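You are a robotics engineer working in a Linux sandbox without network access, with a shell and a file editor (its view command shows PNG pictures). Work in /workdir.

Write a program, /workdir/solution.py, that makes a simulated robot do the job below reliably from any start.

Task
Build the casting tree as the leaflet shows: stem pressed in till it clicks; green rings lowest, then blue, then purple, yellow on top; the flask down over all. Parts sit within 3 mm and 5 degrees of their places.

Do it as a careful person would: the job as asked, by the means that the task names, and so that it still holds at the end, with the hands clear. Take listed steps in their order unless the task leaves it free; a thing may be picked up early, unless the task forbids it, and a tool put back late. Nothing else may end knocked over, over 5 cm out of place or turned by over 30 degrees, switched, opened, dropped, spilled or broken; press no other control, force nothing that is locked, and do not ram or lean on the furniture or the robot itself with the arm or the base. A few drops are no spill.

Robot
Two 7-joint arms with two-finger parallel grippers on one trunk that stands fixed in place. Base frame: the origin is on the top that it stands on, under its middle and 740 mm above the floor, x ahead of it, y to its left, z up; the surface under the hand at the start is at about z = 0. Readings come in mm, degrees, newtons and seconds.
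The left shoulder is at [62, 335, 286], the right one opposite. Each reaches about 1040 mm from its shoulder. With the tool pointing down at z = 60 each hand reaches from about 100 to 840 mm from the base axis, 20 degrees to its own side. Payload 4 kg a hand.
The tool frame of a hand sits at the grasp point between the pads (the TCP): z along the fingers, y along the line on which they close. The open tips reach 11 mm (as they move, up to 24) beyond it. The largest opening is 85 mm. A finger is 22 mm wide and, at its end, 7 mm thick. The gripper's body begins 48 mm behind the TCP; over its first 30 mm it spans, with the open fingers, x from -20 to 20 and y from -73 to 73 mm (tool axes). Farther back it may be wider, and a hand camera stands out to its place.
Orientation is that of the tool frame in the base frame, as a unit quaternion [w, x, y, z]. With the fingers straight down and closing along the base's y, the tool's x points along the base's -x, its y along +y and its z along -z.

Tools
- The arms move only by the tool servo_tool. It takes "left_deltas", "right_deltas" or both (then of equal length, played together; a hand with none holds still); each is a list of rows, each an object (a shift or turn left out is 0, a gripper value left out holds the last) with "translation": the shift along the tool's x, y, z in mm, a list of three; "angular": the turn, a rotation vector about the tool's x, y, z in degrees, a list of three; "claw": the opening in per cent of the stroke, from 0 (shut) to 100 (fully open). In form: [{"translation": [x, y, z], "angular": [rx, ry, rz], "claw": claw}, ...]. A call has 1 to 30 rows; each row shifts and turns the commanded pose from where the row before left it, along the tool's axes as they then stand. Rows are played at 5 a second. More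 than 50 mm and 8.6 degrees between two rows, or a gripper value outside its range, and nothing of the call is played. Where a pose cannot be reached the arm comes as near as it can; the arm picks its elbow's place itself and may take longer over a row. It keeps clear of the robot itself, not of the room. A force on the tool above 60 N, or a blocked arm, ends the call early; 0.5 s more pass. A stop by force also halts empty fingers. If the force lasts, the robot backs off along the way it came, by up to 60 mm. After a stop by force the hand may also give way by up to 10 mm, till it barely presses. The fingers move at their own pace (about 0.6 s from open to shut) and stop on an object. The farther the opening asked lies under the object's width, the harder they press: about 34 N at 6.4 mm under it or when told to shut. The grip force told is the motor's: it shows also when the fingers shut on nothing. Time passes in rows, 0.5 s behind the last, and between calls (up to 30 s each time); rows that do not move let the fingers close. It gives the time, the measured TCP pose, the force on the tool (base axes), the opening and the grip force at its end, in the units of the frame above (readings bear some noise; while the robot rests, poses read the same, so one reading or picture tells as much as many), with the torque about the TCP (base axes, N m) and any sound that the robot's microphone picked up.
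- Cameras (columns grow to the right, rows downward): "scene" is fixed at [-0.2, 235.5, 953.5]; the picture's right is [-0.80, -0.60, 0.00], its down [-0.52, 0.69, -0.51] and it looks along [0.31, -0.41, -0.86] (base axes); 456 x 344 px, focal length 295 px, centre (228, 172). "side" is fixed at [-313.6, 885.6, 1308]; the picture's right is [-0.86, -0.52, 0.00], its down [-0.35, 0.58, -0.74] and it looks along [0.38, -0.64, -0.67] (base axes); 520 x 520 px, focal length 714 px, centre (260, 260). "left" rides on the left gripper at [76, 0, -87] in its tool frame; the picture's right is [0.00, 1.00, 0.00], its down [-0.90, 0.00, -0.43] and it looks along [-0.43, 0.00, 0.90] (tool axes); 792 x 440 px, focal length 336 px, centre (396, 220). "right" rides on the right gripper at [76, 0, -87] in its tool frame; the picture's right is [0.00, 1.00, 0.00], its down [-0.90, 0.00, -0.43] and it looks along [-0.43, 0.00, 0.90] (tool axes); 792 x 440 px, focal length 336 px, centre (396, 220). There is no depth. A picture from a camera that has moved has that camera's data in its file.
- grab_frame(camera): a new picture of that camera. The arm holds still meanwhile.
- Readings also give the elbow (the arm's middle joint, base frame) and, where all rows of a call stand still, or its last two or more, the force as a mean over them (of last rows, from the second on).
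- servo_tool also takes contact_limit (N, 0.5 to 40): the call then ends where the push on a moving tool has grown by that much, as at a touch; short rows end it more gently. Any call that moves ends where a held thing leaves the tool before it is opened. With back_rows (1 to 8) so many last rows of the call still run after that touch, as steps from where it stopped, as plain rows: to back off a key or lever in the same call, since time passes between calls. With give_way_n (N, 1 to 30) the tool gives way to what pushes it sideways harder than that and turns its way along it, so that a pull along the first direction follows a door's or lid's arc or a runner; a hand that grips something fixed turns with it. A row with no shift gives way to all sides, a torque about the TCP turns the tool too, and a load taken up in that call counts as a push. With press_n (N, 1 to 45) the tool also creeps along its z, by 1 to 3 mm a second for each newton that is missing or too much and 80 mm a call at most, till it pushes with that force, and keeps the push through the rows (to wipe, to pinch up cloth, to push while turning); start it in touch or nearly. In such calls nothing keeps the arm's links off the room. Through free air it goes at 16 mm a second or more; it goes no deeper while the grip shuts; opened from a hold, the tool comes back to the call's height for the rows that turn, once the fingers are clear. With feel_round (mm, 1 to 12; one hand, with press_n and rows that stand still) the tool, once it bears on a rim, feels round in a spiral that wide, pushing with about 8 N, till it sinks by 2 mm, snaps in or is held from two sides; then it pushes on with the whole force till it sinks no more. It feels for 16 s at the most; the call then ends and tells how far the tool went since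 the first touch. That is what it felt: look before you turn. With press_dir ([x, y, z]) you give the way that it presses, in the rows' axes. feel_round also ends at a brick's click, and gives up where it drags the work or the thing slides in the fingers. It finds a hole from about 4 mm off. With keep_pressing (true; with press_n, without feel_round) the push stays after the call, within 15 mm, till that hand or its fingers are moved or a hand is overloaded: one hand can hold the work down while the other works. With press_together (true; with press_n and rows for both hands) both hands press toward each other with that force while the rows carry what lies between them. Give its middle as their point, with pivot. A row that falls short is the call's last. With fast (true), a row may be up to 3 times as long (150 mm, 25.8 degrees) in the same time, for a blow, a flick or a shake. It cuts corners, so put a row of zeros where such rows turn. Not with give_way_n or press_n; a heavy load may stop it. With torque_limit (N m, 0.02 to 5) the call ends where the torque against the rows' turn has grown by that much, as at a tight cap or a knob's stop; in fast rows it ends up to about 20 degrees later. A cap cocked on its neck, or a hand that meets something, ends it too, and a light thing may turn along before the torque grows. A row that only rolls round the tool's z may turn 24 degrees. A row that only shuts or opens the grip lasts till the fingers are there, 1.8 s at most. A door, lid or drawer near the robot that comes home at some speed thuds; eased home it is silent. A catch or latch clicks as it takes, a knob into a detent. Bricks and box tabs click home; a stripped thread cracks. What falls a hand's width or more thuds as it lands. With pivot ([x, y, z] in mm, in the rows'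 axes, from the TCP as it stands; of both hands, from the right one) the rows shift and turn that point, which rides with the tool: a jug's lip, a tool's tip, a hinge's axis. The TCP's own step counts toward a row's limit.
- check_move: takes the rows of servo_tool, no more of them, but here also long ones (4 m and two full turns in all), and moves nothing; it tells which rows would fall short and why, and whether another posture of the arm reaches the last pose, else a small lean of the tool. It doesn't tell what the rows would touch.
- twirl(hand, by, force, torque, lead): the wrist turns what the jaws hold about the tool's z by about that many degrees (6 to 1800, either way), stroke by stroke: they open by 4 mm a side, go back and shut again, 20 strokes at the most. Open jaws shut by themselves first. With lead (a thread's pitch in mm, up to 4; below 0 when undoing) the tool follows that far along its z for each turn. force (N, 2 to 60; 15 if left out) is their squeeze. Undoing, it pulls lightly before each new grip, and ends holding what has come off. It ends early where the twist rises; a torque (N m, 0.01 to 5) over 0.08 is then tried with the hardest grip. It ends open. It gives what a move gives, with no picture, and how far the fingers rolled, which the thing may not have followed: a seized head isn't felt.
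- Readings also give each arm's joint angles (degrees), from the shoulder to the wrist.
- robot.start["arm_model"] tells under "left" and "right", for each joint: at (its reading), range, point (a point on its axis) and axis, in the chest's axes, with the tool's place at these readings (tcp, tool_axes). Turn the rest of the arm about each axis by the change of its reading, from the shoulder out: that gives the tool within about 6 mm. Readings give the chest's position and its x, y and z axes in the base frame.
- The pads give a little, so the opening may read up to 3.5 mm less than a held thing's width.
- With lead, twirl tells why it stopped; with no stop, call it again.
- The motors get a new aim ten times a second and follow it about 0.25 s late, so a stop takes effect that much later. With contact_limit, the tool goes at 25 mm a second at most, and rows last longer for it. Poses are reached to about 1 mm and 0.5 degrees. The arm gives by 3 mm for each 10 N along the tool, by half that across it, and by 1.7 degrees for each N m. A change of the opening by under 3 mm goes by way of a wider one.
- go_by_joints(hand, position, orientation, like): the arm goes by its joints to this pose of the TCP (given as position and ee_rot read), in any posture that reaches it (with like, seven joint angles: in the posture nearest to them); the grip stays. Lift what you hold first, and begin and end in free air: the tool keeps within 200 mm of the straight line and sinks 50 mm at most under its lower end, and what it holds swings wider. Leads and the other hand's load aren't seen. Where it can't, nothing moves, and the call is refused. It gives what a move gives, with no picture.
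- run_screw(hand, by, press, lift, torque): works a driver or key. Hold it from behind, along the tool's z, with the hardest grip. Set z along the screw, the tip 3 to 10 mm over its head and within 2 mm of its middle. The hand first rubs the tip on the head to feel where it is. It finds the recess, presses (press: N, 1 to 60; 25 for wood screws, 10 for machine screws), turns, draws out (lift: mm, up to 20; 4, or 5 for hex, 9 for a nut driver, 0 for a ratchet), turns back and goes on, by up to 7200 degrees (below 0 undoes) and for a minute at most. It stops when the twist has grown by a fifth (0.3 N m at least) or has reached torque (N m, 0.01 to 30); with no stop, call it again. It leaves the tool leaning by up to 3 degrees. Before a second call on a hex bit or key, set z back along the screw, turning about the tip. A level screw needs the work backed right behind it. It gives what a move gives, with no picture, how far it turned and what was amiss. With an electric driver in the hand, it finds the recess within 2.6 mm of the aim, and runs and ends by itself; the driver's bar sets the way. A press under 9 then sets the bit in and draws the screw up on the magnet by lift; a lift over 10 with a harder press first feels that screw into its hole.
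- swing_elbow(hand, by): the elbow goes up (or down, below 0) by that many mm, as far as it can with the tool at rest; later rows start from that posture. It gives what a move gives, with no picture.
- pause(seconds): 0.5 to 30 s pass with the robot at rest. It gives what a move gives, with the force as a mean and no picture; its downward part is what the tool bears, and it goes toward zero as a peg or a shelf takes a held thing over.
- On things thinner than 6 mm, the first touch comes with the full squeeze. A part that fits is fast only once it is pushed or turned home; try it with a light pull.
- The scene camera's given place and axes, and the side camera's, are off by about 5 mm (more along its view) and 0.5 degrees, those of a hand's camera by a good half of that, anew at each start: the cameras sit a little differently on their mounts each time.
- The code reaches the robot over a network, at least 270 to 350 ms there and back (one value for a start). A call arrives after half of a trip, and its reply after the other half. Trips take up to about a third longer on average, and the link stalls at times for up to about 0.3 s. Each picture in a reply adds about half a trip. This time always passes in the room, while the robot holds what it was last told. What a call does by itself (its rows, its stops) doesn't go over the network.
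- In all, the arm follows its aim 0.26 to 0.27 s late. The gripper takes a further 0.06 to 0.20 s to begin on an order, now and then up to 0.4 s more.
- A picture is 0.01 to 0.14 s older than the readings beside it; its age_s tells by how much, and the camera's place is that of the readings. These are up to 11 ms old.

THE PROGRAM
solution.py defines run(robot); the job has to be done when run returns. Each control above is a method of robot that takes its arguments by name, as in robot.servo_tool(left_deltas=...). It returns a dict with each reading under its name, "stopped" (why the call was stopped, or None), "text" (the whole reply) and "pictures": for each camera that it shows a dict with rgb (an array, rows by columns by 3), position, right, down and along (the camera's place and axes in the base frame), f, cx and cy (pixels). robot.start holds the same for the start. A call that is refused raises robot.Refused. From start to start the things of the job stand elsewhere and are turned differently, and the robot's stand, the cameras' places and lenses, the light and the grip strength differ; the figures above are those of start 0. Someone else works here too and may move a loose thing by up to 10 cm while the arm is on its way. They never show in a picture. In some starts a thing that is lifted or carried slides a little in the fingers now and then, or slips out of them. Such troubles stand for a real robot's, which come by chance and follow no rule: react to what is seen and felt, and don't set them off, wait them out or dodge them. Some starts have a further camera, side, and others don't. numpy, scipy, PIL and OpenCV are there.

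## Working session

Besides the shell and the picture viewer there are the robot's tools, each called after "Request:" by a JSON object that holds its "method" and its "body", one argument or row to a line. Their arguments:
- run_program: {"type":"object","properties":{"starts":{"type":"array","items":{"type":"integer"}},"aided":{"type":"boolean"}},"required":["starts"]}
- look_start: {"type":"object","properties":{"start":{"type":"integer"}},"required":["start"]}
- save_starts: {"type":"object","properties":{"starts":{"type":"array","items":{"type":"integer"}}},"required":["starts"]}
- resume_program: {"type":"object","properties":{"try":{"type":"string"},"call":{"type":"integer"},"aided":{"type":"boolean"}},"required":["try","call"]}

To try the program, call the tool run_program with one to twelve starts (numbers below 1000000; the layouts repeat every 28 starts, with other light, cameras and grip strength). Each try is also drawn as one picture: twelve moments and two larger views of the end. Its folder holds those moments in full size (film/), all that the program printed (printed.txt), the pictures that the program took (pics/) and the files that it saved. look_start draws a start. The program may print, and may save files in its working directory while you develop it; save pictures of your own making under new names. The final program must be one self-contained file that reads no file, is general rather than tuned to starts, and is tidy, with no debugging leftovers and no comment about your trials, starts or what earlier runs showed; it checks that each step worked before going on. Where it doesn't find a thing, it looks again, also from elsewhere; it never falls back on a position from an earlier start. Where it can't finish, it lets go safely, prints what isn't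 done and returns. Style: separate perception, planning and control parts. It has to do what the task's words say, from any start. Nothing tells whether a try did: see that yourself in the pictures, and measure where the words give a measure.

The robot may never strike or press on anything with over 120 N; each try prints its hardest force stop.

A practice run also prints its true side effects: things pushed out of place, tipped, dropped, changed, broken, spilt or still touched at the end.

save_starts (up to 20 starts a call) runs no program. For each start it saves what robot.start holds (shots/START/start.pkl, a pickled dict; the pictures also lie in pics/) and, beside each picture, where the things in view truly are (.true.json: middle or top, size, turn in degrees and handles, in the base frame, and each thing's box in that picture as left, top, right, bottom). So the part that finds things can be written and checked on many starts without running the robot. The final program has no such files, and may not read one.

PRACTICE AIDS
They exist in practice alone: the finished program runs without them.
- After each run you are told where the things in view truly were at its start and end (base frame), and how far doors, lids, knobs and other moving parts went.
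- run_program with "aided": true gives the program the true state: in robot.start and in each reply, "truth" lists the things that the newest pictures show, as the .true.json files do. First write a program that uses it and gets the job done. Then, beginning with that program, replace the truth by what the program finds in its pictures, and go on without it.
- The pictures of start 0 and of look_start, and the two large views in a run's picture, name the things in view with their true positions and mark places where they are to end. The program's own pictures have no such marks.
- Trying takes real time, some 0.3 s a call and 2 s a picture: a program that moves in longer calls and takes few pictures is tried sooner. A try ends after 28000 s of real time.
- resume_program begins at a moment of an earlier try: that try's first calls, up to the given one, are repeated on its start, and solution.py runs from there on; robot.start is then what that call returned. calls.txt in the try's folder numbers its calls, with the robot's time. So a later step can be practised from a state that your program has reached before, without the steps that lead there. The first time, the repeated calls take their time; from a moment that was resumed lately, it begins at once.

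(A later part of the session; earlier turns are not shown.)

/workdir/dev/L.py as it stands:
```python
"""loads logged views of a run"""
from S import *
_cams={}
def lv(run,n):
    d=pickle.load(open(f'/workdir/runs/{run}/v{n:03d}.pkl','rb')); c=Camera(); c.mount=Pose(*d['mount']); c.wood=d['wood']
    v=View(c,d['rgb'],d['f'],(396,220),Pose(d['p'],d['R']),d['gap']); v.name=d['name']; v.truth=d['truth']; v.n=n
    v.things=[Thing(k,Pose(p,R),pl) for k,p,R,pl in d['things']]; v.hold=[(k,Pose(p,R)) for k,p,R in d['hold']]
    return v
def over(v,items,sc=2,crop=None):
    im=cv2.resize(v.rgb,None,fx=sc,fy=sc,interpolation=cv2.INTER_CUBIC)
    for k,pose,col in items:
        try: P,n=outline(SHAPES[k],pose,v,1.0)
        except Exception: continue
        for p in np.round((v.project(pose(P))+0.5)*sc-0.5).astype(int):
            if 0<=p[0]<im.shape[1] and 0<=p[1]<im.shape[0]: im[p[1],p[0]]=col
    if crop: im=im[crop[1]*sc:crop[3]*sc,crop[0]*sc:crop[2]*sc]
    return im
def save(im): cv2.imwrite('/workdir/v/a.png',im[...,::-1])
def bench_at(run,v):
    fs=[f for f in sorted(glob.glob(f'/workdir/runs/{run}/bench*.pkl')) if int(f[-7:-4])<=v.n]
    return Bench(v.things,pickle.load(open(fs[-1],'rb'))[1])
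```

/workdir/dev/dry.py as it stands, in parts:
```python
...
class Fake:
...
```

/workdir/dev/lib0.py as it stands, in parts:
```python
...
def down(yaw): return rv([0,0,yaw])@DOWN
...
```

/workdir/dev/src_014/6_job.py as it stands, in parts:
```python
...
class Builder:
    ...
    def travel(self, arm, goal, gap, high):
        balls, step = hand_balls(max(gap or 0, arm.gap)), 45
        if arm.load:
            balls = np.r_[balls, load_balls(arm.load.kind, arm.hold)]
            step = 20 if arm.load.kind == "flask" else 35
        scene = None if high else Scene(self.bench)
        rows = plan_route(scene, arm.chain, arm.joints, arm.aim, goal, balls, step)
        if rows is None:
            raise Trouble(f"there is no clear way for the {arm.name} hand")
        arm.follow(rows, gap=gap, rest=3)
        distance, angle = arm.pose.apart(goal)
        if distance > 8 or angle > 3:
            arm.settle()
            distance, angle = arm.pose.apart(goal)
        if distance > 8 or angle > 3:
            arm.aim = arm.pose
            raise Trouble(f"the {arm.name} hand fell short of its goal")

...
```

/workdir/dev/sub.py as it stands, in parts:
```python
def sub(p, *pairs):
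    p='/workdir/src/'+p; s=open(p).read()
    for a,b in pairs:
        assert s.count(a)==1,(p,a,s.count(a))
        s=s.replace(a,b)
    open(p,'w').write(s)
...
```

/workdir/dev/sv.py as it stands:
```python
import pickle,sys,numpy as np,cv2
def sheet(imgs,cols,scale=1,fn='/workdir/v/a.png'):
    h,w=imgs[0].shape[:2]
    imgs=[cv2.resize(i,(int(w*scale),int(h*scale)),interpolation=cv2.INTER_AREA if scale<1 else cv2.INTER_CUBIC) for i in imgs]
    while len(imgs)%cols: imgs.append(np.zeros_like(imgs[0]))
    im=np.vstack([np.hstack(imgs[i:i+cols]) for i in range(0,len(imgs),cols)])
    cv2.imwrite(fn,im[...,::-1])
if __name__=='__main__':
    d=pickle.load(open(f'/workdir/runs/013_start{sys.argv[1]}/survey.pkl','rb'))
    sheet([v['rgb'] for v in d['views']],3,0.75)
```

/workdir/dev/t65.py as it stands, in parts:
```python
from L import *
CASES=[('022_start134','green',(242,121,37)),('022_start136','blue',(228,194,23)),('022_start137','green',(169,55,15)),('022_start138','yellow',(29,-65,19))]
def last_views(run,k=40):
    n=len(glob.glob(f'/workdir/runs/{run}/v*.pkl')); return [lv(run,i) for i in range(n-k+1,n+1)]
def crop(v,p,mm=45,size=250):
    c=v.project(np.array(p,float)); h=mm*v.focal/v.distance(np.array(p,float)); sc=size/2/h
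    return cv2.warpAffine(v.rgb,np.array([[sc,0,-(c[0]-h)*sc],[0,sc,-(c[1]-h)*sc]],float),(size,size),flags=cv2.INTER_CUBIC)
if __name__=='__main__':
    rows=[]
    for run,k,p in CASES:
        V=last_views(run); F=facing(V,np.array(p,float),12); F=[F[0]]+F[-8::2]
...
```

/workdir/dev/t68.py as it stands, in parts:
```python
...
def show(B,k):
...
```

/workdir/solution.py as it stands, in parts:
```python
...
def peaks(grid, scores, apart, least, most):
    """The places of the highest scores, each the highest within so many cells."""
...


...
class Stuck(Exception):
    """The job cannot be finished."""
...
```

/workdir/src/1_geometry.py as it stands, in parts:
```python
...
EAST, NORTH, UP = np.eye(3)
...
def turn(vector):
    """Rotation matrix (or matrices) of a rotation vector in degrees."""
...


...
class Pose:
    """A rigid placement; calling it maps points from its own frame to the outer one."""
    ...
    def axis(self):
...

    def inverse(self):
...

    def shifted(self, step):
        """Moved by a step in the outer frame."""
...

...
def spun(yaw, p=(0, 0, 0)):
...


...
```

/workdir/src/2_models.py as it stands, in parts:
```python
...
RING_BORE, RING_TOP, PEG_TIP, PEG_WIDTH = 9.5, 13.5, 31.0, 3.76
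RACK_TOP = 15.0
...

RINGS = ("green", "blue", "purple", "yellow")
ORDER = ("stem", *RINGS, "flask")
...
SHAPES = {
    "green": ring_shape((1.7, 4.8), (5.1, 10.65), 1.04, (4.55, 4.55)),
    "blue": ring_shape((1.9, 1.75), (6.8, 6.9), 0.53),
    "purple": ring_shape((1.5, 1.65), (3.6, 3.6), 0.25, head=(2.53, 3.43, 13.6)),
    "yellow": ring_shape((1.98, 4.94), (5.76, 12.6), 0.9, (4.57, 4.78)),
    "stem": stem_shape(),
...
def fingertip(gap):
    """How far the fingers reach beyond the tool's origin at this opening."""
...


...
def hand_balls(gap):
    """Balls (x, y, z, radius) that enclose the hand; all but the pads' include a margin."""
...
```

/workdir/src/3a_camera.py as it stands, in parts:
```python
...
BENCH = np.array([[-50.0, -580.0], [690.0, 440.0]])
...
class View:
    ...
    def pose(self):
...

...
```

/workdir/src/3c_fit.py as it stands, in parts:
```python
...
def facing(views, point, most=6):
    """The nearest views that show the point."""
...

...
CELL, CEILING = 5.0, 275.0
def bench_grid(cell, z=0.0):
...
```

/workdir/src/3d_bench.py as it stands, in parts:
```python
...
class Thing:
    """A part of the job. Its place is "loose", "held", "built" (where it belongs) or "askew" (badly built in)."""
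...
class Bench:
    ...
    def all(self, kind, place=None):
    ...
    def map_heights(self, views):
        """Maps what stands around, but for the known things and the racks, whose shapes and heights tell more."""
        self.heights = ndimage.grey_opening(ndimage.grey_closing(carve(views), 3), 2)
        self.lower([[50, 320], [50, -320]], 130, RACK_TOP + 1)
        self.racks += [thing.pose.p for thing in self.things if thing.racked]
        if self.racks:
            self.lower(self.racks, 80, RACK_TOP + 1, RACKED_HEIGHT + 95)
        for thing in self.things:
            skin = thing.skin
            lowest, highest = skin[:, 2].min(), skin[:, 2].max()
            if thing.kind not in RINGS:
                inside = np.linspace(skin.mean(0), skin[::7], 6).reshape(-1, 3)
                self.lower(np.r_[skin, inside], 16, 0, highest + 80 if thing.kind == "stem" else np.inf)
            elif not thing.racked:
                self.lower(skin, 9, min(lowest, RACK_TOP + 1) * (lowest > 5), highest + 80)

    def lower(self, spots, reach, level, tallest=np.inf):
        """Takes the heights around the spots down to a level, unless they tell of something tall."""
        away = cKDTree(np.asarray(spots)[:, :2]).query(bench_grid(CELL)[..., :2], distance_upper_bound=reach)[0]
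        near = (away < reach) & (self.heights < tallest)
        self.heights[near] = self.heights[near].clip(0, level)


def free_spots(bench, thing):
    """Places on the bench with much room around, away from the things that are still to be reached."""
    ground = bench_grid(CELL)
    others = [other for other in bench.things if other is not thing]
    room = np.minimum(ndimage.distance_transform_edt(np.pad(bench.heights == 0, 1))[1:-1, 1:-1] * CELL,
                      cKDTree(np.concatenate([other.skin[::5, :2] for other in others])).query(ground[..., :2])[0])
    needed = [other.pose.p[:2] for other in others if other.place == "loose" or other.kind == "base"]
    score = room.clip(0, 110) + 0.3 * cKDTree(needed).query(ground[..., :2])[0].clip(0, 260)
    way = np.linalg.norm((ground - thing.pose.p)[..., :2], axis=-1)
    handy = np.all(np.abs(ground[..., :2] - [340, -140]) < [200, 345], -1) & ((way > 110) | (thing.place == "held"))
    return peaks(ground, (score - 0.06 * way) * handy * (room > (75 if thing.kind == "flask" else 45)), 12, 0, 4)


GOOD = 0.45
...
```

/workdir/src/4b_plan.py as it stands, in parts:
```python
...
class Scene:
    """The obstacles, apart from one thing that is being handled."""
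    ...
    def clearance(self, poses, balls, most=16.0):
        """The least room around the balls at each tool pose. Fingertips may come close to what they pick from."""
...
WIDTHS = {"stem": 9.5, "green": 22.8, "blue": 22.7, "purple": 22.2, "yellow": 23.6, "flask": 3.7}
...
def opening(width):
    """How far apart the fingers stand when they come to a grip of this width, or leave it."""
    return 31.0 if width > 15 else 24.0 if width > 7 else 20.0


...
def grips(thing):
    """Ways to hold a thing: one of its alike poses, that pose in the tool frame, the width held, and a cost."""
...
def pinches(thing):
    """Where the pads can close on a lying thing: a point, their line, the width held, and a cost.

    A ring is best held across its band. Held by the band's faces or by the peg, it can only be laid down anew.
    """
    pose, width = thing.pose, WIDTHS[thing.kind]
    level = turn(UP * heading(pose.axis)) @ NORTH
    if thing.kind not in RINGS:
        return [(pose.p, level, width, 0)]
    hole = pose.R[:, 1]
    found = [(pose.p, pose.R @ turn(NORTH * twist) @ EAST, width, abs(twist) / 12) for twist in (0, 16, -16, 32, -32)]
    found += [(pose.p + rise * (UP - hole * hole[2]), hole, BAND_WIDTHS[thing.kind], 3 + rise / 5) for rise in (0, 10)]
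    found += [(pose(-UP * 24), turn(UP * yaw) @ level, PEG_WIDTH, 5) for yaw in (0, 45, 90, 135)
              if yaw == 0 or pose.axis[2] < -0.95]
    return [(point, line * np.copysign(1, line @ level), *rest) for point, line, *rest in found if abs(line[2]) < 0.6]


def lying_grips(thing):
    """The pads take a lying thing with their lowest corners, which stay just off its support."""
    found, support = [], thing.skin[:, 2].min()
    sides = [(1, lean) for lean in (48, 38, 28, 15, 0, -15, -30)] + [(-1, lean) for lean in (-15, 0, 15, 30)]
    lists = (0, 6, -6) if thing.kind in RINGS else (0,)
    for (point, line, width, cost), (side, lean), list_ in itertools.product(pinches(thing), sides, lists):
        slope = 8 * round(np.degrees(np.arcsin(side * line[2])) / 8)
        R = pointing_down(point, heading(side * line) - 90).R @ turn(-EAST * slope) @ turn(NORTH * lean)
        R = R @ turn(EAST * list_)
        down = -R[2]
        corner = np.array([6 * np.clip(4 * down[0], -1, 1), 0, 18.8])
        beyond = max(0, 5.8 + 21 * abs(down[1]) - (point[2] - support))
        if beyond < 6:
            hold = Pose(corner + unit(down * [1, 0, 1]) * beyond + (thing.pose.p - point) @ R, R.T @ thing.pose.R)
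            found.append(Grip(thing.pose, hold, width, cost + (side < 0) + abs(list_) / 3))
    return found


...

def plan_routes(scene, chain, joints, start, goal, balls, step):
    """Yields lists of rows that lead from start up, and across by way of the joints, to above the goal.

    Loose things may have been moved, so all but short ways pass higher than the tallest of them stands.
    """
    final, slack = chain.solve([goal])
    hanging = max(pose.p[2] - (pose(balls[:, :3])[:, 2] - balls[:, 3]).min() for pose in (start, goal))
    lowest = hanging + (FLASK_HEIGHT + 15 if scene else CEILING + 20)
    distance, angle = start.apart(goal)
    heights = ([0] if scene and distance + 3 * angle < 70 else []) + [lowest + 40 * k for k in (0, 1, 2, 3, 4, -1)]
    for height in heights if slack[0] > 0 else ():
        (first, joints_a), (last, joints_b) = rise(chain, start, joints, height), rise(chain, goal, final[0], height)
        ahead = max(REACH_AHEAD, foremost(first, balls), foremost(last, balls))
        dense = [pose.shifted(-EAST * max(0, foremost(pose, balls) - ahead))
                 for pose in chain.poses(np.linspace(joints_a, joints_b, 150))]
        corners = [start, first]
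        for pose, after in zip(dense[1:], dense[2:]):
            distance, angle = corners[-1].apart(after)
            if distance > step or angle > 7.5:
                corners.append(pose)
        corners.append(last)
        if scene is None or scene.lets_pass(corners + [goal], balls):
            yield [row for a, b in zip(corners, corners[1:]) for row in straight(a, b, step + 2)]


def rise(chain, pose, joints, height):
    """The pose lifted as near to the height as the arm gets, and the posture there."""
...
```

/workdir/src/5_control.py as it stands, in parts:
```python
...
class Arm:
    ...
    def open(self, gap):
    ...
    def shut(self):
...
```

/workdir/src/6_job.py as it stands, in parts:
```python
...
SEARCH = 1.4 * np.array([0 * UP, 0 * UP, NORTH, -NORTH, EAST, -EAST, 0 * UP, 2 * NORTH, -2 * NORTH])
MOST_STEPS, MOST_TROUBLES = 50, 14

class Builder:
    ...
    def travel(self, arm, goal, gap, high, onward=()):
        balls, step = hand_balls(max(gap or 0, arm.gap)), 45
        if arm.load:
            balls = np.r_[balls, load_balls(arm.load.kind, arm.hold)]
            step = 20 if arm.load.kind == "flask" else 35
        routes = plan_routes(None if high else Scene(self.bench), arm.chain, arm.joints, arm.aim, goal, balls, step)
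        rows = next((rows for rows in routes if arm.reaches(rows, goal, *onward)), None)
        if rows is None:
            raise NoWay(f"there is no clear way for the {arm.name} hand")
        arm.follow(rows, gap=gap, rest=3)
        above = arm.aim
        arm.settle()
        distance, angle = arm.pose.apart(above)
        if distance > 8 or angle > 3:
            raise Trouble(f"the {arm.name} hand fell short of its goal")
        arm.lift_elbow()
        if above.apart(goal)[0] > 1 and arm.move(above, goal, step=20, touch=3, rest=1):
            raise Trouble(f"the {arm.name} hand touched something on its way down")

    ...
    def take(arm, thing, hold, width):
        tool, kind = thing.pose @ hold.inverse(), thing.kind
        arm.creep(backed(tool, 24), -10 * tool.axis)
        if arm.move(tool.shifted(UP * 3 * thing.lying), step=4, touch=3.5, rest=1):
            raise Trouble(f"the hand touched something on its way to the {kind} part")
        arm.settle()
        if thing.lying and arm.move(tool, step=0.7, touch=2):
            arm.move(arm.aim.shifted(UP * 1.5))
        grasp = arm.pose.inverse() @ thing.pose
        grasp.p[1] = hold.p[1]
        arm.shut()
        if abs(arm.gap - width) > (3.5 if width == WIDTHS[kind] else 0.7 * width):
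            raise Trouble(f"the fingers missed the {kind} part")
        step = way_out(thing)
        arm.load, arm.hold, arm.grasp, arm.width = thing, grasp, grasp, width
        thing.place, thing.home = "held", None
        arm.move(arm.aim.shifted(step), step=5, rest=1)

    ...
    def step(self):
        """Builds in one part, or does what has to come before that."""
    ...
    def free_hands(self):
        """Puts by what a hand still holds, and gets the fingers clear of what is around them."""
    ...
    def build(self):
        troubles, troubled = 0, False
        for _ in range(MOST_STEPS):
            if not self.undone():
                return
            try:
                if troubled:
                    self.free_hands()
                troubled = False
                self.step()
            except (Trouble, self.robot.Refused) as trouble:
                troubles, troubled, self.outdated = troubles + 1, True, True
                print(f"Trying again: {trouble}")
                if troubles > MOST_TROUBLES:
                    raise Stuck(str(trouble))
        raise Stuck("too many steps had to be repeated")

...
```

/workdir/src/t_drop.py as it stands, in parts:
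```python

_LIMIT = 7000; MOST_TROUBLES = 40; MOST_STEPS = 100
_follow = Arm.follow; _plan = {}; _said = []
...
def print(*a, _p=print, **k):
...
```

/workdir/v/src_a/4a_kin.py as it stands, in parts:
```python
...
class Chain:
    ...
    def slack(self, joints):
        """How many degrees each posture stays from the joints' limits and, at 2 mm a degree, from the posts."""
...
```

View /workdir/v/a.png

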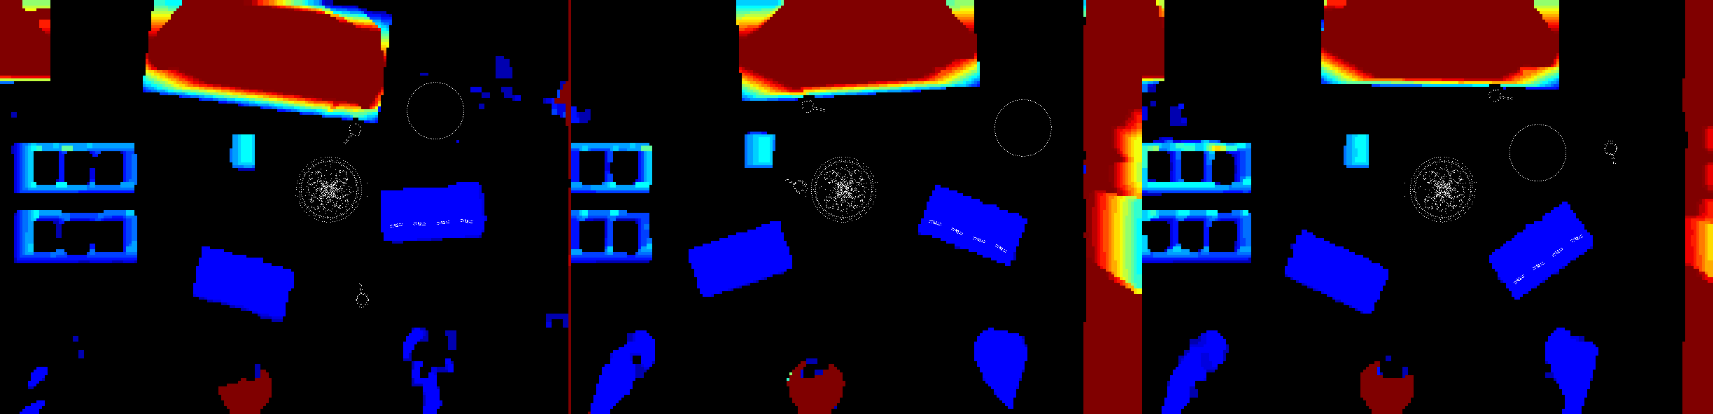

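```bash
cd /workdir/dev; export OMP_NUM_THREADS=1 OPENBLAS_NUM_THREADS=1; cat sub.py; sed -n '/^def carve/,/^def /p' ../src/3*.py | head -50; cat > t81.py <<'E'
from t68 import *
import S
def load(run):
    th,h=pickle.load(open(f'/tmp/{run}.pkl','rb')); B=Builder(Fake(pickle.load(open(f'/workdir/runs/{run}/start.pkl','rb'))))
    B.bench.things=[Thing(k,Pose(p,R),pl) for k,p,R,pl in th]; B.bench.heights=h; return B
if __name__=='__main__':
  for s in (140,146,162):
    B=load(f'024_start{s}'); t=B.bench.all('blue','loose')[0]
    c=((t.pose.p[:2]-BENCH[0])/CELL).round().astype(int); print(s,t.pose.p); print(B.bench.heights[c[0]+8:c[0]-3:-1,c[1]+7:c[1]-8:-1].astype(int))
    sc=Scene(B.bench,t); G=grips(t)
    for w in sorted({g.width for g in G}):
        g=[x for x in G if x.width==w]; shut=hand_balls(w); balls=np.r_[hand_balls(opening(w)),shut[shut[:,3]<4]]
        r=sc.clearance([x.pose@x.hold.inverse() for x in g],balls); print(w,len(g),np.sort(r)[::-1][:5])
E
python3 t81.py
```

```text
def sub(p, *pairs):
    p='/workdir/src/'+p; s=open(p).read()
    for a,b in pairs:
        assert s.count(a)==1,(p,a,s.count(a))
        s=s.replace(a,b)
    open(p,'w').write(s)
def between(p,a,b,new):
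    p='/workdir/src/'+p; s=open(p).read(); i=s.index(a); j=s.index(b,i) if b else len(s)
    open(p,'w').write(s[:i]+new+s[j:])
def carve(views):
    """Heights under which unknown things may stand: what lies before visible bench is free."""
    ground = bench_grid(CELL).astype(np.float32)
    heights = np.full(ground.shape[:2], CEILING)
    for view in views:
        bench = np.maximum.reduce([view.tint(kind) for kind in ("wood", "yellow")]) > 0.5
        bench = cv2.erode((bench * view.unhidden).astype(np.float32), np.ones((4, 4)))
        for z in np.arange(0, min(CEILING, view.pose.p[2] - 40), 6.0):
            open_ = heights > z
            heights[open_] = np.where(sample(bench, view.project(ground[open_] + UP * z)) > 0.9, z, heights[open_])
    return heights


# ======================================================================================
# Perception: what is known about the bench
# ======================================================================================

class Thing:
    """A part of the job. Its place is "loose", "held", "built" (where it belongs) or "askew" (badly built in)."""

    def __init__(self, kind, pose, place="loose"):
        self.kind, self.pose, self.place = kind, pose, place
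        self.home, self.tries = None, 0

    @property
    def skin(self):
        return self.pose(SHAPES[self.kind].skin)

    @property
    def lying(self):
        return self.pose.axis[2] < 0.55

    @property
    def racked(self):
        return self.kind in RINGS and self.pose.axis[2] > 0.95 and abs(self.pose.p[2] - RACKED_HEIGHT) < 4


class Bench:
    """The things that have been found, and the heights of whatever else stands around."""

    def __init__(self, things=(), heights=None):
        self.things, self.heights = list(things), heights
        self.unconfirmed, self.racks = [], []

    def without(self, thing):
        return Bench([other for other in self.things if other is not thing], self.heights)

    def all(self, kind, place=None):
        return [thing for thing in self.things if thing.kind == kind and place in (None, thing.place)]

140 [ 455.98 -197.05    3.11]
[[ 96  84  84  84  90  90  90  90  90  90 144 144 132 108  96]
 [ 66  66  66  66  66  72  72  78  78  72  72  66  66  66  66]
 [ 48  48  48  48  54  54  60  60  60  60  60  60  54  54  48]
 [ 30  30  30  36  36  36  42  60  60  54  54  48  42  42  42]
 [  0   0   0  18  18  24  24   0   0  42  42  42  36  36  30]
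 [  0   0   0   0   0   0   0   0   0   0   0  18  18  24  24]
 [  0   0   0   0   0   0   0   0   0   0   0   0   0   0   0]
 [  0   0   0   0   0   0   0   0   0   0   0   0   0   0   0]
 [  0   0   0   0   0   0   0   0   0   0   0   0   0   0   0]
 [  0   0   0   0   0   0   0   0   0   0   0   0   0   0   0]
 [  0   0   0   0   0   0   0   0   0   0   0   0   0   0   0]]
3.76 33 [ -3.94  -9.28  -9.33 -10.53 -10.63]
22.7 165 [-6. -9. -9. -9. -9.]
146 [497.9   14.42   2.73]
[[138 138 144 150 150 156 156 156 150 150 150 150 144 144 144]
 [126 132 132 138 138 138 138 132 132 132 126 126 126 126 120]
 [120 120 126 126 126 114 108 108 108 102 102 102  96  96  96]
 [108 114 114 114 114 114  84  84  84  84  78  78  78  78  72]
 [ 78  84  84  84  84  84  84  66  54  54  54  54  48  48  48]
 [ 48  48  54  54  54  48   0   0   0   0  30  30  30  24  24]
 [ 24  24  24  18   0   0   0   0   0   0   0   0   0   0   0]
 [  0   0   0   0   0   0   0   0   0   0   0   0   0   0   0]
 [  0   0   0   0   0   0   0   0   0   0   0   0   0   0   0]
 [  0   0   0   0   0   0   0   0   0   0   0   0   0   0   0]
 [  0   0   0   0   0   0   0   0   0   0   0   0   0   0   0]]
3.76 33 [-6.4 -6.4 -9.  -9.  -9. ]
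22.7 165 [-9. -9. -9. -9. -9.]
162 [ 516.95 -192.83    3.01]
[[168 168 162 156 156 150 144 144 138 138 132 126 120 120 114]
 [156 156 156 150 144 144 138 132 132 126 120 120 114 108 102]
 [120 120 120 120 120 120 120 120 120 120 114 108 108 102  96]
 [ 84  84  84  84  84  84  90  90  90  90  90  90  90  90  90]
 [ 48  48  48  48  48   0   0   0   0  54  54  54  54  54  54]
 [  0   0   0   0   0   0   0   0   0   0  18   0   0   0   0]
 [  0   0   0   0   0   0   0   0   0   0   0   0   0   0   0]
 [  0   0   0   0   0   0   0   0   0   0   0   0   0   0   0]
 [  0   0   0   0   0   0   0   0   0   0   0   0   0   0   0]
 [  0   0   0   0   0   0   0   0   0   0   0   0   0   0   0]
 [  0   0   0   0   0   0   0   0   0   0   0   0   0   0   0]]
3.76 33 [ -9.    -9.   -10.11 -10.69 -10.69]
22.7 165 [-9. -9. -9. -9. -9.]
```

```bash
cd /workdir/dev; export OMP_NUM_THREADS=1 OPENBLAS_NUM_THREADS=1; cat > t82.py <<'E'
from t65 import *
rows=[]
for s,p,n in((140,(456,-197,3),174),(146,(498,14,3),167),(162,(517,-193,3),123)):
    V=[lv(f'024_start{s}',i) for i in range(n-11,n+1)]; F=facing(V,np.array(p,float),12)
    rows.append(np.hstack([crop(v,p,70,280) for v in (F+F)[:5]]))
save(np.vstack(rows))
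print([t for t in V[2].truth if 'leaf' in t['name'] or 'card' in t['name']])
E
python3 t82.py
```

```text
[{'name': 'casting tree leaflet', 'centre': [631.0, -97.0, 133.0], 'size': [420.0, 193.0, 265.0], 'yaw': -91.0, 'tilt': 0, 'foot_top_z': [0.0, 265.0]}]
```

View /workdir/v/a.png

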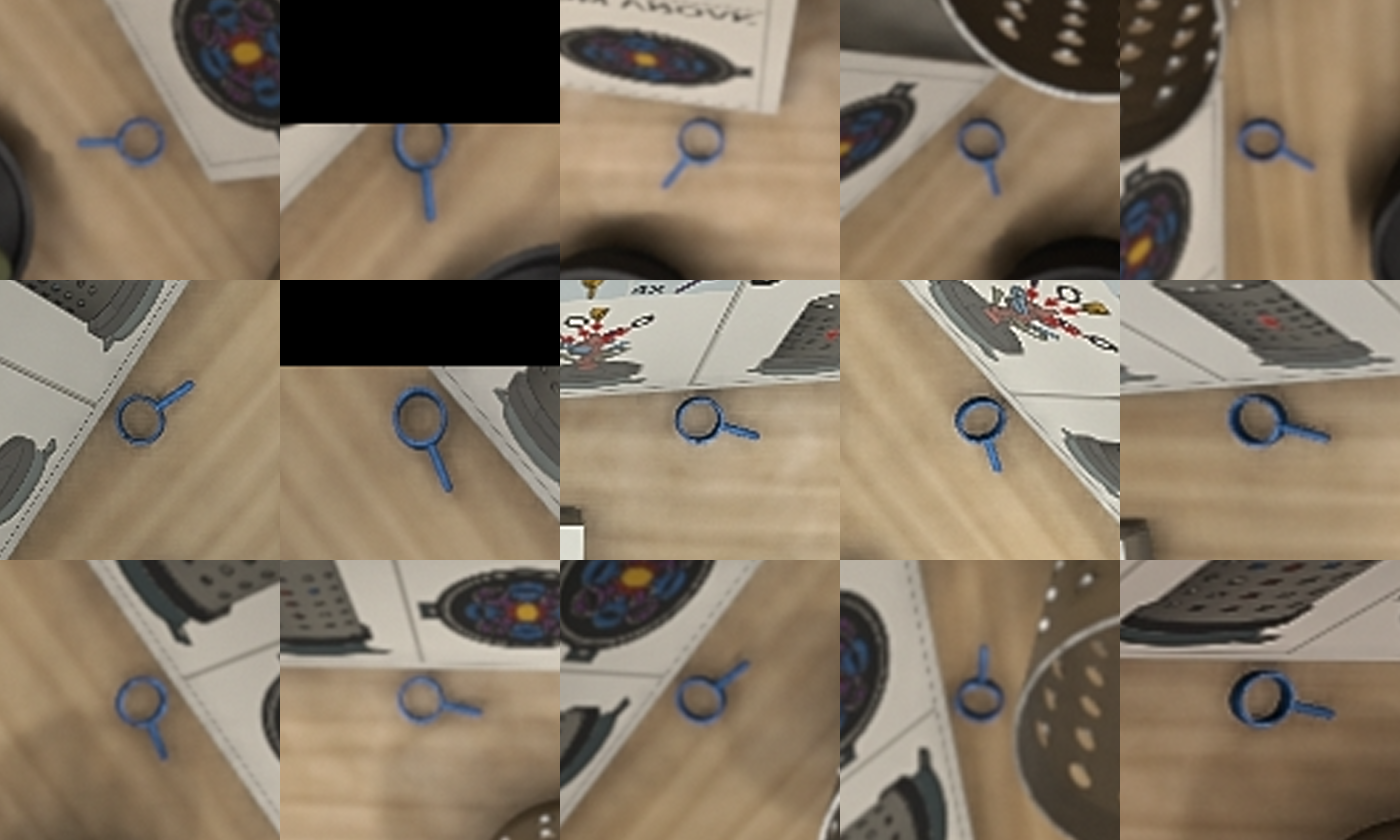

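```bash
cd /workdir/dev; export OMP_NUM_THREADS=1 OPENBLAS_NUM_THREADS=1; cp -r ../src ../v/src_b; python3 - <<'E'
from sub import *
sub('4b_plan.py',
('''    return 31.0 if width > 15 else 24.0 if width > 7 else 20.0
''','''    return next(gap for widest, gap in ((7, 20.0), (15, 24.0), (30, 31.0), (np.inf, 53.0)) if width < widest)
'''),
('''    A ring is best held across its band. Held by the band's faces or by the peg, it can only be laid down anew.
''','''    A ring is best held across its band. Held by the band's faces, the peg or its ends, it can only be laid down anew.
'''),
('''              if yaw == 0 or pose.axis[2] < -0.95]
''','''              if yaw == 0 or pose.axis[2] < -0.95]
    top = SHAPES[thing.kind].corners[:, 2].max()
    found.append((pose(UP * (top - PEG_TIP) / 2), pose.axis, top + PEG_TIP, 7))
'''),
('''        corner = np.array([6 * np.clip(4 * down[0], -1, 1), 0, 18.8])
        beyond = max(0, 5.8 + 21 * abs(down[1]) - (point[2] - support))
''','''        corner = np.array([6 * np.clip(4 * down[0], -1, 1), 0, min(18.8, fingertip(width) - 5)])
        beyond = max(0, 5.8 + max(21, width / 2) * abs(down[1]) - (point[2] - support))
'''))
sub('6_job.py',('(3.5 if width == WIDTHS[kind] else 0.7 * width)','(3.5 if width > 15 or width == WIDTHS[kind] else 0.7 * width)'))
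E
cat >> t81.py <<'E'
    show(B,'blue')
E
sed -i 's/; print(B.bench.heights\[c.*$//' t81.py; python3 t81.py
```

```text
140 [ 455.98 -197.05    3.11]
3.76 33 [ -3.94  -9.28  -9.33 -10.53 -10.63]
22.7 165 [-6. -9. -9. -9. -9.]
42.25 33 [-9. -9. -9. -9. -9.]
   flask [ 489.77 -340.1   152.03] w 3.7 right cost 1.4 tool axis [ 0. -0. -1.] y [-1. -0. -0.] -> [335. 105. 152.] hole z 0.00 False 4s
146 [497.9   14.42   2.73]
3.76 33 [-6.4 -6.4 -9.  -9.  -9. ]
22.7 165 [-9. -9. -9. -9. -9.]
42.25 33 [ 0.4   0.19 -6.13 -9.   -9.  ]
   flask [ 458.91 -369.69  152.  ] w 3.7 right cost 1.5 tool axis [ 0.  0. -1.] y [ 1. -0.  0.] -> [145. -65. 152.] hole z 0.00 False 3s
162 [ 516.95 -192.83    3.01]
3.76 33 [ -9.    -9.   -10.11 -10.69 -10.69]
22.7 165 [-9. -9. -9. -9. -9.]
42.25 33 [-9.   -9.   -9.76 -9.9  -9.9 ]
   flask [ 414.81 -269.46  151.87] w 3.7 right cost 1.8 tool axis [ 0.  0. -1.] y [0.97 0.26 0.  ] -> [460. 160. 152.] hole z 0.00 False 4s
```

```bash
cd /workdir; python3 - <<'E'
import glob,json
seen={}
for f in sorted(glob.glob('shots/*/pics/*scene*.true.json')+glob.glob('shots/*/pics/*side*.true.json')):
    d=json.load(open(f)); T=d if isinstance(d,list) else d.get('things',d)
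    for t in T:
        if 'leaflet' in t['name']: seen[int(f.split('/')[1])]=(t.get('centre'),t['size'],t['yaw'],t.get('tilt'))
for k in sorted(seen): print(k,seen[k])
E
sed -n 1,131p src/3a_camera.py
```

```text
0 ([593.0, -40.0, 133.0], [420.0, 193.0, 265.0], -98.0, 0)
2 ([604.0, -123.0, 133.0], [420.0, 193.0, 265.0], -90.0, 0)
3 ([603.0, -12.0, 133.0], [420.0, 193.0, 265.0], -92.0, 0)
4 ([626.0, -57.0, 133.0], [420.0, 193.0, 265.0], -87.0, 0)
6 ([616.0, -74.0, 133.0], [420.0, 193.0, 265.0], -86.0, 0)
7 ([546.0, 133.0, 133.0], [420.0, 193.0, 265.0], -91.0, 0)
8 ([623.0, -50.0, 133.0], [420.0, 193.0, 265.0], -90.0, 0)
9 ([573.0, -50.0, 133.0], [420.0, 193.0, 265.0], -90.0, 0)
13 ([593.0, -15.0, 133.0], [420.0, 193.0, 265.0], -88.0, 0)
14 ([587.0, 163.0, 133.0], [420.0, 193.0, 265.0], -90.0, 0)
15 ([616.0, 30.0, 133.0], [420.0, 193.0, 265.0], -91.0, 0)
16 ([597.0, -26.0, 133.0], [420.0, 193.0, 265.0], -87.0, 0)
17 ([631.0, -160.0, 133.0], [420.0, 193.0, 265.0], -90.0, 0)
18 ([497.0, -54.0, 133.0], [420.0, 193.0, 265.0], -91.0, 0)
20 ([628.0, -35.0, 133.0], [420.0, 193.0, 265.0], -91.0, 0)
21 ([602.0, 10.0, 133.0], [420.0, 193.0, 265.0], -94.0, 0)
23 ([538.0, -47.0, 133.0], [420.0, 193.0, 265.0], -85.0, 0)
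25 ([623.0, -6.0, 133.0], [420.0, 193.0, 265.0], -90.0, 0)
26 ([611.0, 65.0, 133.0], [420.0, 193.0, 265.0], -91.0, 0)
# ======================================================================================
# Perception: cameras and colours
# ======================================================================================

BENCH = np.array([[-50.0, -580.0], [690.0, 440.0]])
WOOD = np.array([170.0, 147.0, 117.0])

# Each colour is a set of conditions on u = log(red / green), v = log(blue / green) and the brightness.
TINTS = {
    "green": lambda u, v, light: [ramp(-0.6 * v - u, 0.05, 0.14), ramp(v, -0.07, -0.17), ramp(u, 0.11, 0.05)],
    "blue": lambda u, v, light: [ramp(v - u, 0.1, 0.55), ramp(u, 0, -0.2)],
    "purple": lambda u, v, light: [ramp(u + v, 0.1, 0.5), ramp(v, -0.05, 0.15), ramp(u, 0.03, 0.15)],
    "yellow": lambda u, v, light: [ramp(u + v, -0.2, -0.45), ramp(u, 0.02, 0.08), ramp(u, 0.6, 0.4)],
    "stem": lambda u, v, light: [ramp(u + 0.3 * v, 0.25, 0.6), ramp(v - 0.3 * u, 0.05, -0.1)],
    "base": lambda u, v, light: [ramp(light, 105, 80), ramp(v, -0.2, -0.1), ramp(np.abs(u), 0.35, 0.2)],
    "wood": lambda u, v, light: [ramp(np.abs(u + 0.58 * v), 0.07, 0.03), ramp(np.abs(v + 0.25), 0.14, 0.1),
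                                 ramp(light, 40, 60)],
    "flask": lambda u, v, light: [ramp(np.log(light / cv2.morphologyEx(light, cv2.MORPH_OPEN, np.ones((7, 7)))),
                                       0.03, 0.25), ramp(v, -0.3, -0.18)],
}


def sample(image, pixels, outside=0.0):
    """The image's values at pixels of any shape."""
    flat = np.asarray(pixels, np.float32).reshape(-1, 2)
    padded = np.resize(flat, (len(flat) // 1000 + 1, 1000, 2))
    values = cv2.remap(image, padded, None, cv2.INTER_LINEAR, borderValue=(outside,) * 3)
    return values.reshape(-1, *image.shape[2:])[:len(flat)].reshape(pixels.shape[:-1] + image.shape[2:])


def ramp(values, low, high):
    return np.clip((values - low) / (high - low), 0, 1)


def with_shaded_lines(tint, light):
    """Adds thin dark lines near the tint: a dull colour does not show on narrow parts that lie in shade."""
    around = cv2.morphologyEx(light, cv2.MORPH_CLOSE, np.ones((9, 9)))
    lines = ramp(np.log(around / light), 0.2, 0.55) * ramp(around, 95, 130)
    near = cv2.dilate(cv2.erode(tint, np.ones((3, 3))), cv2.getStructuringElement(cv2.MORPH_ELLIPSE, (25, 25)))
    return np.maximum(tint, np.minimum(lines, near)).astype(np.float32)


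def paint(canvas, outlines, value=1):
    """Fills the convex hull of each set of pixels."""
    for pixels in outlines:
        hull = cv2.convexHull(np.round(np.clip(pixels, -9999, 9999) * 16).astype(np.int32))
        cv2.fillConvexPoly(canvas, hull, value, shift=4)
    return canvas


class Camera:
    """A hand's camera, with what has been learnt about its mount and its colours."""

    def __init__(self):
        self.mount = CAMERA_MOUNT
        self.wood = WOOD
        self.offsets = []

    def view(self, picture, tool_position, gap):
        axes = squared_up(np.c_[picture["right"], picture["down"], picture["along"]])
        tool = Pose(picture["position"], axes) @ CAMERA_MOUNT.inverse()
        self.offsets.append(tool.p - tool_position)
        tool.p = (tool.p - np.mean(self.offsets, 0) + tool_position) / 2
        return View(self, picture["rgb"], picture["f"], (picture["cx"], picture["cy"]), tool, gap)


class View:
    """One picture, with the pose of the tool that took it."""

    def __init__(self, camera, rgb, focal, centre, tool, gap):
        self.camera, self.rgb, self.tool, self.gap = camera, np.asarray(rgb), tool, gap
        self.focal, self.centre = focal, np.array(centre) - 0.5
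        self.maps = {}

    @property
    def pose(self):
        return self.tool @ self.camera.mount

    def project(self, points):
        local = self.pose.inverse()(points)
        return local[..., :2] / local[..., 2:].clip(1) * self.focal + self.centre

    def rays(self, pixels):
        flat = (np.asarray(pixels) - self.centre) / self.focal
        return unit(np.concatenate([flat, np.ones_like(flat[..., :1])], -1)) @ self.pose.R.T

    def at_height(self, pixels, z):
        rays = self.rays(pixels)
        return self.pose.p + rays * (z - self.pose.p[2]) / np.minimum(rays[..., 2:], -1e-3)

    def distance(self, point):
        return float(np.linalg.norm(point - self.pose.p))

    def blank(self):
        return np.zeros(self.rgb.shape[:2], np.uint8)

    @cached_property
    def image(self):
        return self.rgb.astype(np.float32)

    @cached_property
    def darkness(self):
        return -np.log(self.image.mean(2) + 15) / 0.7

    @cached_property
    def unhidden(self):
        """1 where the picture shows something other than the hand's own fingers."""
        fingers = paint(self.blank(), [self.project(self.tool(block)) for block in finger_blocks(self.gap)])
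        return 1 - cv2.dilate(fingers, np.ones((3, 3))).astype(np.float32)

    def masked(self, points):
        """The same picture, less what the convex hull of these points hides."""
        view = copy.copy(self)
        view.unhidden = self.unhidden * (1 - paint(self.blank(), [self.project(points)]))
        return view

    def shows(self, points):
        """Which points are in the picture and clear of the fingers; those between the pads always are."""
        held = np.abs(self.tool.inverse()(points)) < [40, self.gap / 2 - 0.5, 30]
        return (sample(self.unhidden, self.project(points)) > 0.99) | held.all(-1)

    def tint(self, kind):
        """How much each pixel has the colour of this kind of thing, from 0 to 1."""
        if kind not in self.maps:
            light = cv2.GaussianBlur(self.image, (0, 0), 0.6) * (WOOD / self.camera.wood) + 4
            r, g, b = np.log(light).transpose(2, 0, 1)
            tint = np.minimum.reduce(TINTS[kind](r - g, b - g, light.mean(2))).astype(np.float32)
            self.maps[kind] = with_shaded_lines(tint, light.mean(2)) if kind in ("green", "purple") else tint
        return self.maps[kind]
```

```bash
cd /workdir/dev; export OMP_NUM_THREADS=1 OPENBLAS_NUM_THREADS=1; grep -m1 STOCK ../runs/024_start149/log.txt; grep -n "CEILING =\|CELL" ../src/3c_fit.py; python3 - <<'E'
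from sub import *
sub('4b_plan.py',
('''def plan_routes(scene, chain, joints, start, goal, balls, step):
    """Yields lists of rows that lead from start up, and across by way of the joints, to above the goal.

    Loose things may have been moved, so all but short ways pass higher than the tallest of them stands.
    """
''','''def plan_routes(scene, chain, joints, start, goal, balls, step, detours):
    """Yields lists of rows that lead from start up, and across by way of the joints, to above the goal.

    Loose things may have been moved, so all but short ways pass higher than the tallest of them stands.
    Detours come last; they rise aslant, for where the arm cannot go straight up.
    """
'''),
('''    for height in heights if slack[0] > 0 else ():
        (first, joints_a), (last, joints_b) = rise(chain, start, joints, height), rise(chain, goal, final[0], height)
''','''    ways = [(0 * UP, height) for height in heights]
    if detours:
        ways += [(spun(yaw)(EAST * far), lowest + 20) for far in (80, 170) for yaw in range(0, 360, 45)]
    for aside, height in ways if slack[0] > 0 else ():
        first, joints_a = rise(chain, start.shifted(aside), joints, height)
        last, joints_b = rise(chain, goal, final[0], height)
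'''))
sub('6_job.py',
('''        routes = plan_routes(None if high else Scene(self.bench), arm.chain, arm.joints, arm.aim, goal, balls, step)
''','''        scene = None if high else Scene(self.bench)
        routes = plan_routes(scene, arm.chain, arm.joints, arm.aim, goal, balls, step, bool(scene and arm.load))
'''))
sub('2_models.py',
('''RINGS = ("green"''','''# The leaflet faces the robot and leans back from it.
LEAFLET_WIDTH, LEAFLET_SLOPE = 420.0, 1.4

RINGS = ("green"'''))
sub('3d_bench.py',
('''        for thing in self.things:
            skin = thing.skin
''','''        self.lean_leaflet()
        for thing in self.things:
            skin = thing.skin
'''),
('''    def lower(self, spots''','''    def lean_leaflet(self):
        """Carving leaves the leaflet upright. Its slope is reckoned with where a ring has rolled up to its foot."""
        ground, labels = bench_grid(CELL), ndimage.label(self.heights > RACK_TOP + 1)[0]
        rings = [thing.pose.p for thing in self.things if thing.kind in RINGS and thing.lying]
        for label in range(1, labels.max() + 1):
            blob = labels == label
            if rings and np.ptp(ground[blob, 1]) > 0.9 * LEAFLET_WIDTH > np.ptp(ground[blob, 0]):
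                if cKDTree(ground[blob]).query(rings)[0].min() < 50:
                    slope = LEAFLET_SLOPE * (np.cumsum(blob, 0) + 1) * CELL
                    self.heights[blob] = np.minimum(self.heights, slope)[blob]

    def lower(self, spots'''))
E
cat > t83.py <<'E'
from t81 import *
for s in (140,146,162):
    B=load(f'024_start{s}'); t=B.bench.all('blue','loose')[0]; B.bench.lean_leaflet()
    V=[lv(f'024_start{s}',i) for i in range(13,30) if os.path.exists(f'/workdir/runs/024_start{s}/v{i:03d}.pkl')]
    L=[x for v in V for x in v.truth if 'leaflet' in x['name']][0]
    g=bench_grid(CELL); loc=(g-np.r_[L['centre'][:2],0])@turn(UP*L['yaw']); true=np.where((abs(loc[...,0])<210)&(abs(loc[...,1])<96.5),(loc[...,1]+96.5)*265/193,0)
    d=(B.bench.heights-true)[true>5]; print(s,'map-true',np.percentile(d,[0,1,5,50,95]))
    sc=Scene(B.bench,t); G=grips(t)
    for w in sorted({g.width for g in G}):
        g=[x for x in G if x.width==w]; shut=hand_balls(w); balls=np.r_[hand_balls(opening(w)),shut[shut[:,3]<4]]
        r=sc.clearance([x.pose@x.hold.inverse() for x in g],balls); print(w,len(g),np.sort(r)[::-1][:5])
    show(B,'blue')
E
python3 t83.py
```

```text
[ 103.6   148] STOCK missing [] [('flask', [389.0, -244.0, 152.0]), ('base', [299.0, -50.0, -1.0]), ('stem', [386.0, -96.0, 109.0]), ('green', [185.0, 197.0, 35.0]), ('green', [204.0, 73.0, 35.0]), ('green', [197.0, 114.0, 35.0]), ('green', [191.0, 156.0, 35.0]), ('blue', [230.0, 204.0, 35.0]), ('blue', [237.0, 162.0, 35.0]), ('blue', [243.0, 121.0, 35.0]), ('blue', [249.0, 79.0, 35.0]), ('purple', [107.0, -140.0, 34.0]), ('purple', [115.0, -99.0, 35.0]), ('purple', [99.0, -182.0, 35.0]), ('purple', [91.0, -223.0, 35.0]), ('yellow', [172.0, -19.0, 5.0])]
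121:CELL, CEILING = 5.0, 275.0
251:    ground = bench_grid(CELL).astype(np.float32)
140 map-true [-252.99 -223.31 -155.8    15.99   21.35]
3.76 33 [6.68 6.37 6.24 5.78 1.04]
22.7 165 [ 0.28 -1.9  -2.07 -2.21 -2.48]
42.25 33 [-7.25 -7.25 -7.25 -7.25 -9.  ]
   blue [ 455.98 -197.05    3.11] w 3.76 right cost 22.1 tool axis [-0.2   0.16 -0.97] y [0.61 0.79 0.  ] -> [335.   105.     6.45] hole z 1.00 False 7s
146 map-true [-205.51 -192.61 -111.65   14.24   19.33]
3.76 33 [2.   2.   1.94 1.94 1.27]
22.7 165 [-1.34 -1.41 -1.41 -1.58 -1.58]
42.25 33 [ 0.73  0.14 -0.36 -1.07 -1.1 ]
   blue [497.9   14.42   2.73] w 3.76 left cost 26.3 tool axis [ 0.03 -0.28 -0.96] y [-0.97  0.23 -0.1 ] -> [535.   200.     6.45] hole z 1.00 False 5s
162 map-true [-145.62 -125.16    4.88   14.52   19.07]
3.76 33 [ 0.91  0.79 -0.23 -1.09 -1.23]
22.7 165 [-1.54 -1.66 -1.88 -1.88 -2.32]
42.25 33 [ 3.52 -0.17 -2.64 -3.91 -5.77]
   blue [ 516.95 -192.83    3.01] w 42.25 right cost 27.3 tool axis [-0.02 -0.1  -0.99] y [ 0.2   0.97 -0.1 ] -> [460.   160.     6.45] hole z 1.00 False 5s
```

```bash
cd /workdir/dev; export OMP_NUM_THREADS=1 OPENBLAS_NUM_THREADS=1; cat > t84.py <<'E'
from t81 import *
ims=[]
for s in (140,146,162):
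    B=load(f'024_start{s}'); h0=B.bench.heights.copy(); B.bench.lean_leaflet()
    V=[lv(f'024_start{s}',i) for i in range(13,30) if os.path.exists(f'/workdir/runs/024_start{s}/v{i:03d}.pkl')]
    L=[x for v in V for x in v.truth if 'leaflet' in x['name']][0]
    g=bench_grid(CELL); loc=(g-np.r_[L['centre'][:2],0])@turn(UP*L['yaw']); true=np.where((abs(loc[...,0])<210)&(abs(loc[...,1])<96.5),(loc[...,1]+96.5)*265/193,0)
    row=[]
    for h in (h0,B.bench.heights):
        d=(h-true)*(true>0); im=np.zeros(h.shape+(3,),np.uint8); im[...,0]=np.clip(-d*4,0,255); im[...,1]=np.clip(d*4,0,255); im[...,2]=(true>0)*80
        row.append(cv2.resize(im[::-1,::-1][:70],None,fx=3,fy=3,interpolation=cv2.INTER_NEAREST))
    ims.append(np.hstack(row))
save(np.vstack(ims))
E
python3 t84.py
```

```text
(no output)
```

View /workdir/v/a.png

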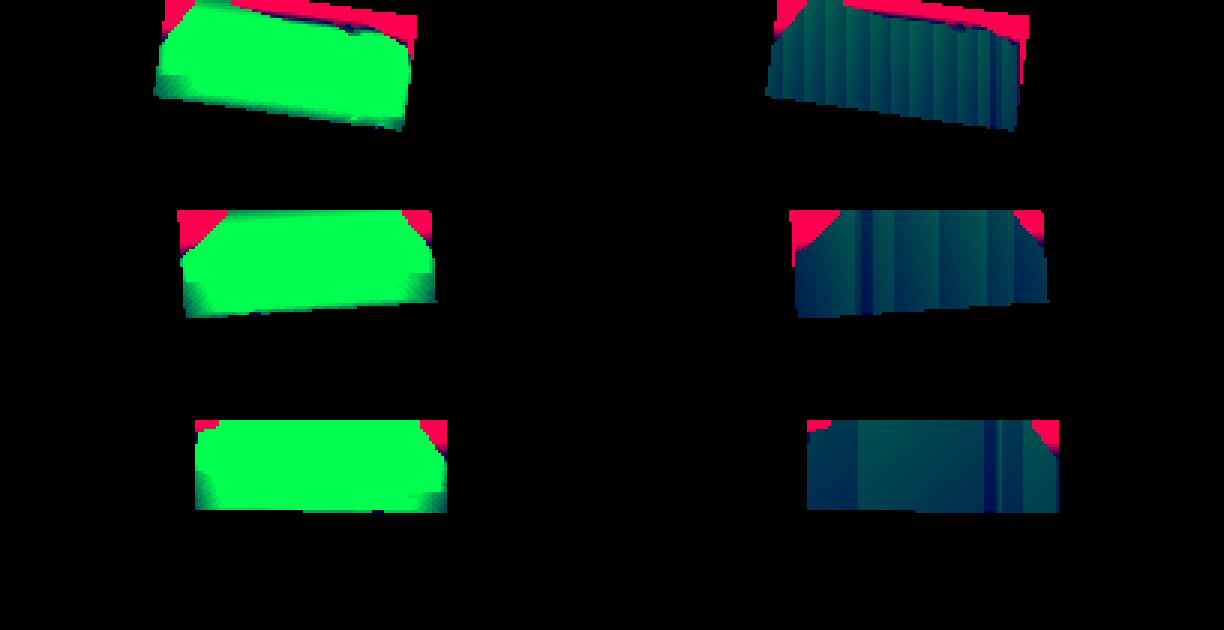

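```bash
cd /workdir/dev; export OMP_NUM_THREADS=1 OPENBLAS_NUM_THREADS=1; python3 - <<'E'
from sub import *
sub('3d_bench.py',
('''    way = np.linalg.norm((ground - thing.pose.p)[..., :2], axis=-1)
    handy = np.all(np.abs(ground[..., :2] - [340, -140]) < [200, 345], -1) & ((way > 110) | (thing.place == "held"))
    return peaks(ground, (score - 0.06 * way) * handy * (room > (75 if thing.kind == "flask" else 45)), 12, 0, 4)
''','''    way = np.linalg.norm((ground - thing.pose.p)[..., :2], axis=-1)
    score -= 0.06 * way + (60 if thing.kind == "flask" else 20) * (way < 110)
    handy = np.all(np.abs(ground[..., :2] - [340, -140]) < [200, 345], -1)
    return peaks(ground, score * handy * (room > (75 if thing.kind == "flask" else 45)), 12, 0, 4)
'''))
sub('6_job.py',
('MOST_STEPS, MOST_TROUBLES = 50, 14','MOST_STEPS, MOST_TROUBLES_IN_A_ROW = 50, 7'),
('''        troubles, troubled = 0, False
''','''        troubles = 0
'''),
('''                if troubled:
                    self.free_hands()
                troubled = False
                self.step()
''','''                if troubles:
                    self.free_hands()
                self.step()
                troubles = 0
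'''),
('''                troubles, troubled, self.outdated = troubles + 1, True, True
                print(f"Trying again: {trouble}")
                if troubles > MOST_TROUBLES:
                    raise Stuck(str(trouble))
''','''                troubles, self.outdated = troubles + 1, True
                if troubles > MOST_TROUBLES_IN_A_ROW:
                    raise Stuck(str(trouble))
                print(f"Trying again: {trouble}")
'''))
sub('t_drop.py',('_LIMIT = 7000; MOST_TROUBLES = 40; MOST_STEPS = 100','_LIMIT = 6000; MOST_STEPS = 100'))
E
tail -12 dry.py; cd ..; ./mk.sh; cd dev; python3 dry.py 7 2 2>&1 | tail; cd ..; (cat src/t_drop.py; echo "_SEED = 1; _SHARE = dict(ring=0.5, stem=0.35, flask=0)") >> solution.py
```

```text
    S.judge_ring=lambda k,h,v:(Fit(h,1,0),True); S.has_gone=lambda f,v,b:False
    S.Arm.holds_load=True; S.ring_at=lambda k,pl,v,r:Fit(spun(heading(B.last.pose.axis)+90,np.r_[pl[:2],LYING[k][1]])@Pose(R=turn(EAST*LYING[k][0])),1,0)
    ch=B.choose
    def choose(k):
        r=ch(k); B.last=r[0]; out.append(f"{r[0].kind[0]}{r[1].arm.name[0]}{r[1].cost:.0f}{'' if r[2] else '*'}"); return r
    B.choose=choose
    if hook: hook(B)
    try: B.build()
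    except Stuck as e: print('STUCK',e)
    B.withdraw(); print(s,' '.join(out),'short',rb.short,'sim',round(rb.t),'cpu',round(time.time()-t0),flush=True)
if __name__=='__main__':
    for s in map(int,sys.argv[1:]): dry(s)
2063 solution.py
7 sl1 gl5 gl5 gr6 gr4 br5 br5 bl5 bl4 pr5 pl6 pl6 pl6 yr6 fr2 short 8 sim 1215 cpu 25
2 sl2 gl5 gr5 gr5 gl4 bl5 bl5 br5 br3 pr4 pr4 pr5 pr3 yr6 fr2 short 0 sim 1165 cpu 21
```

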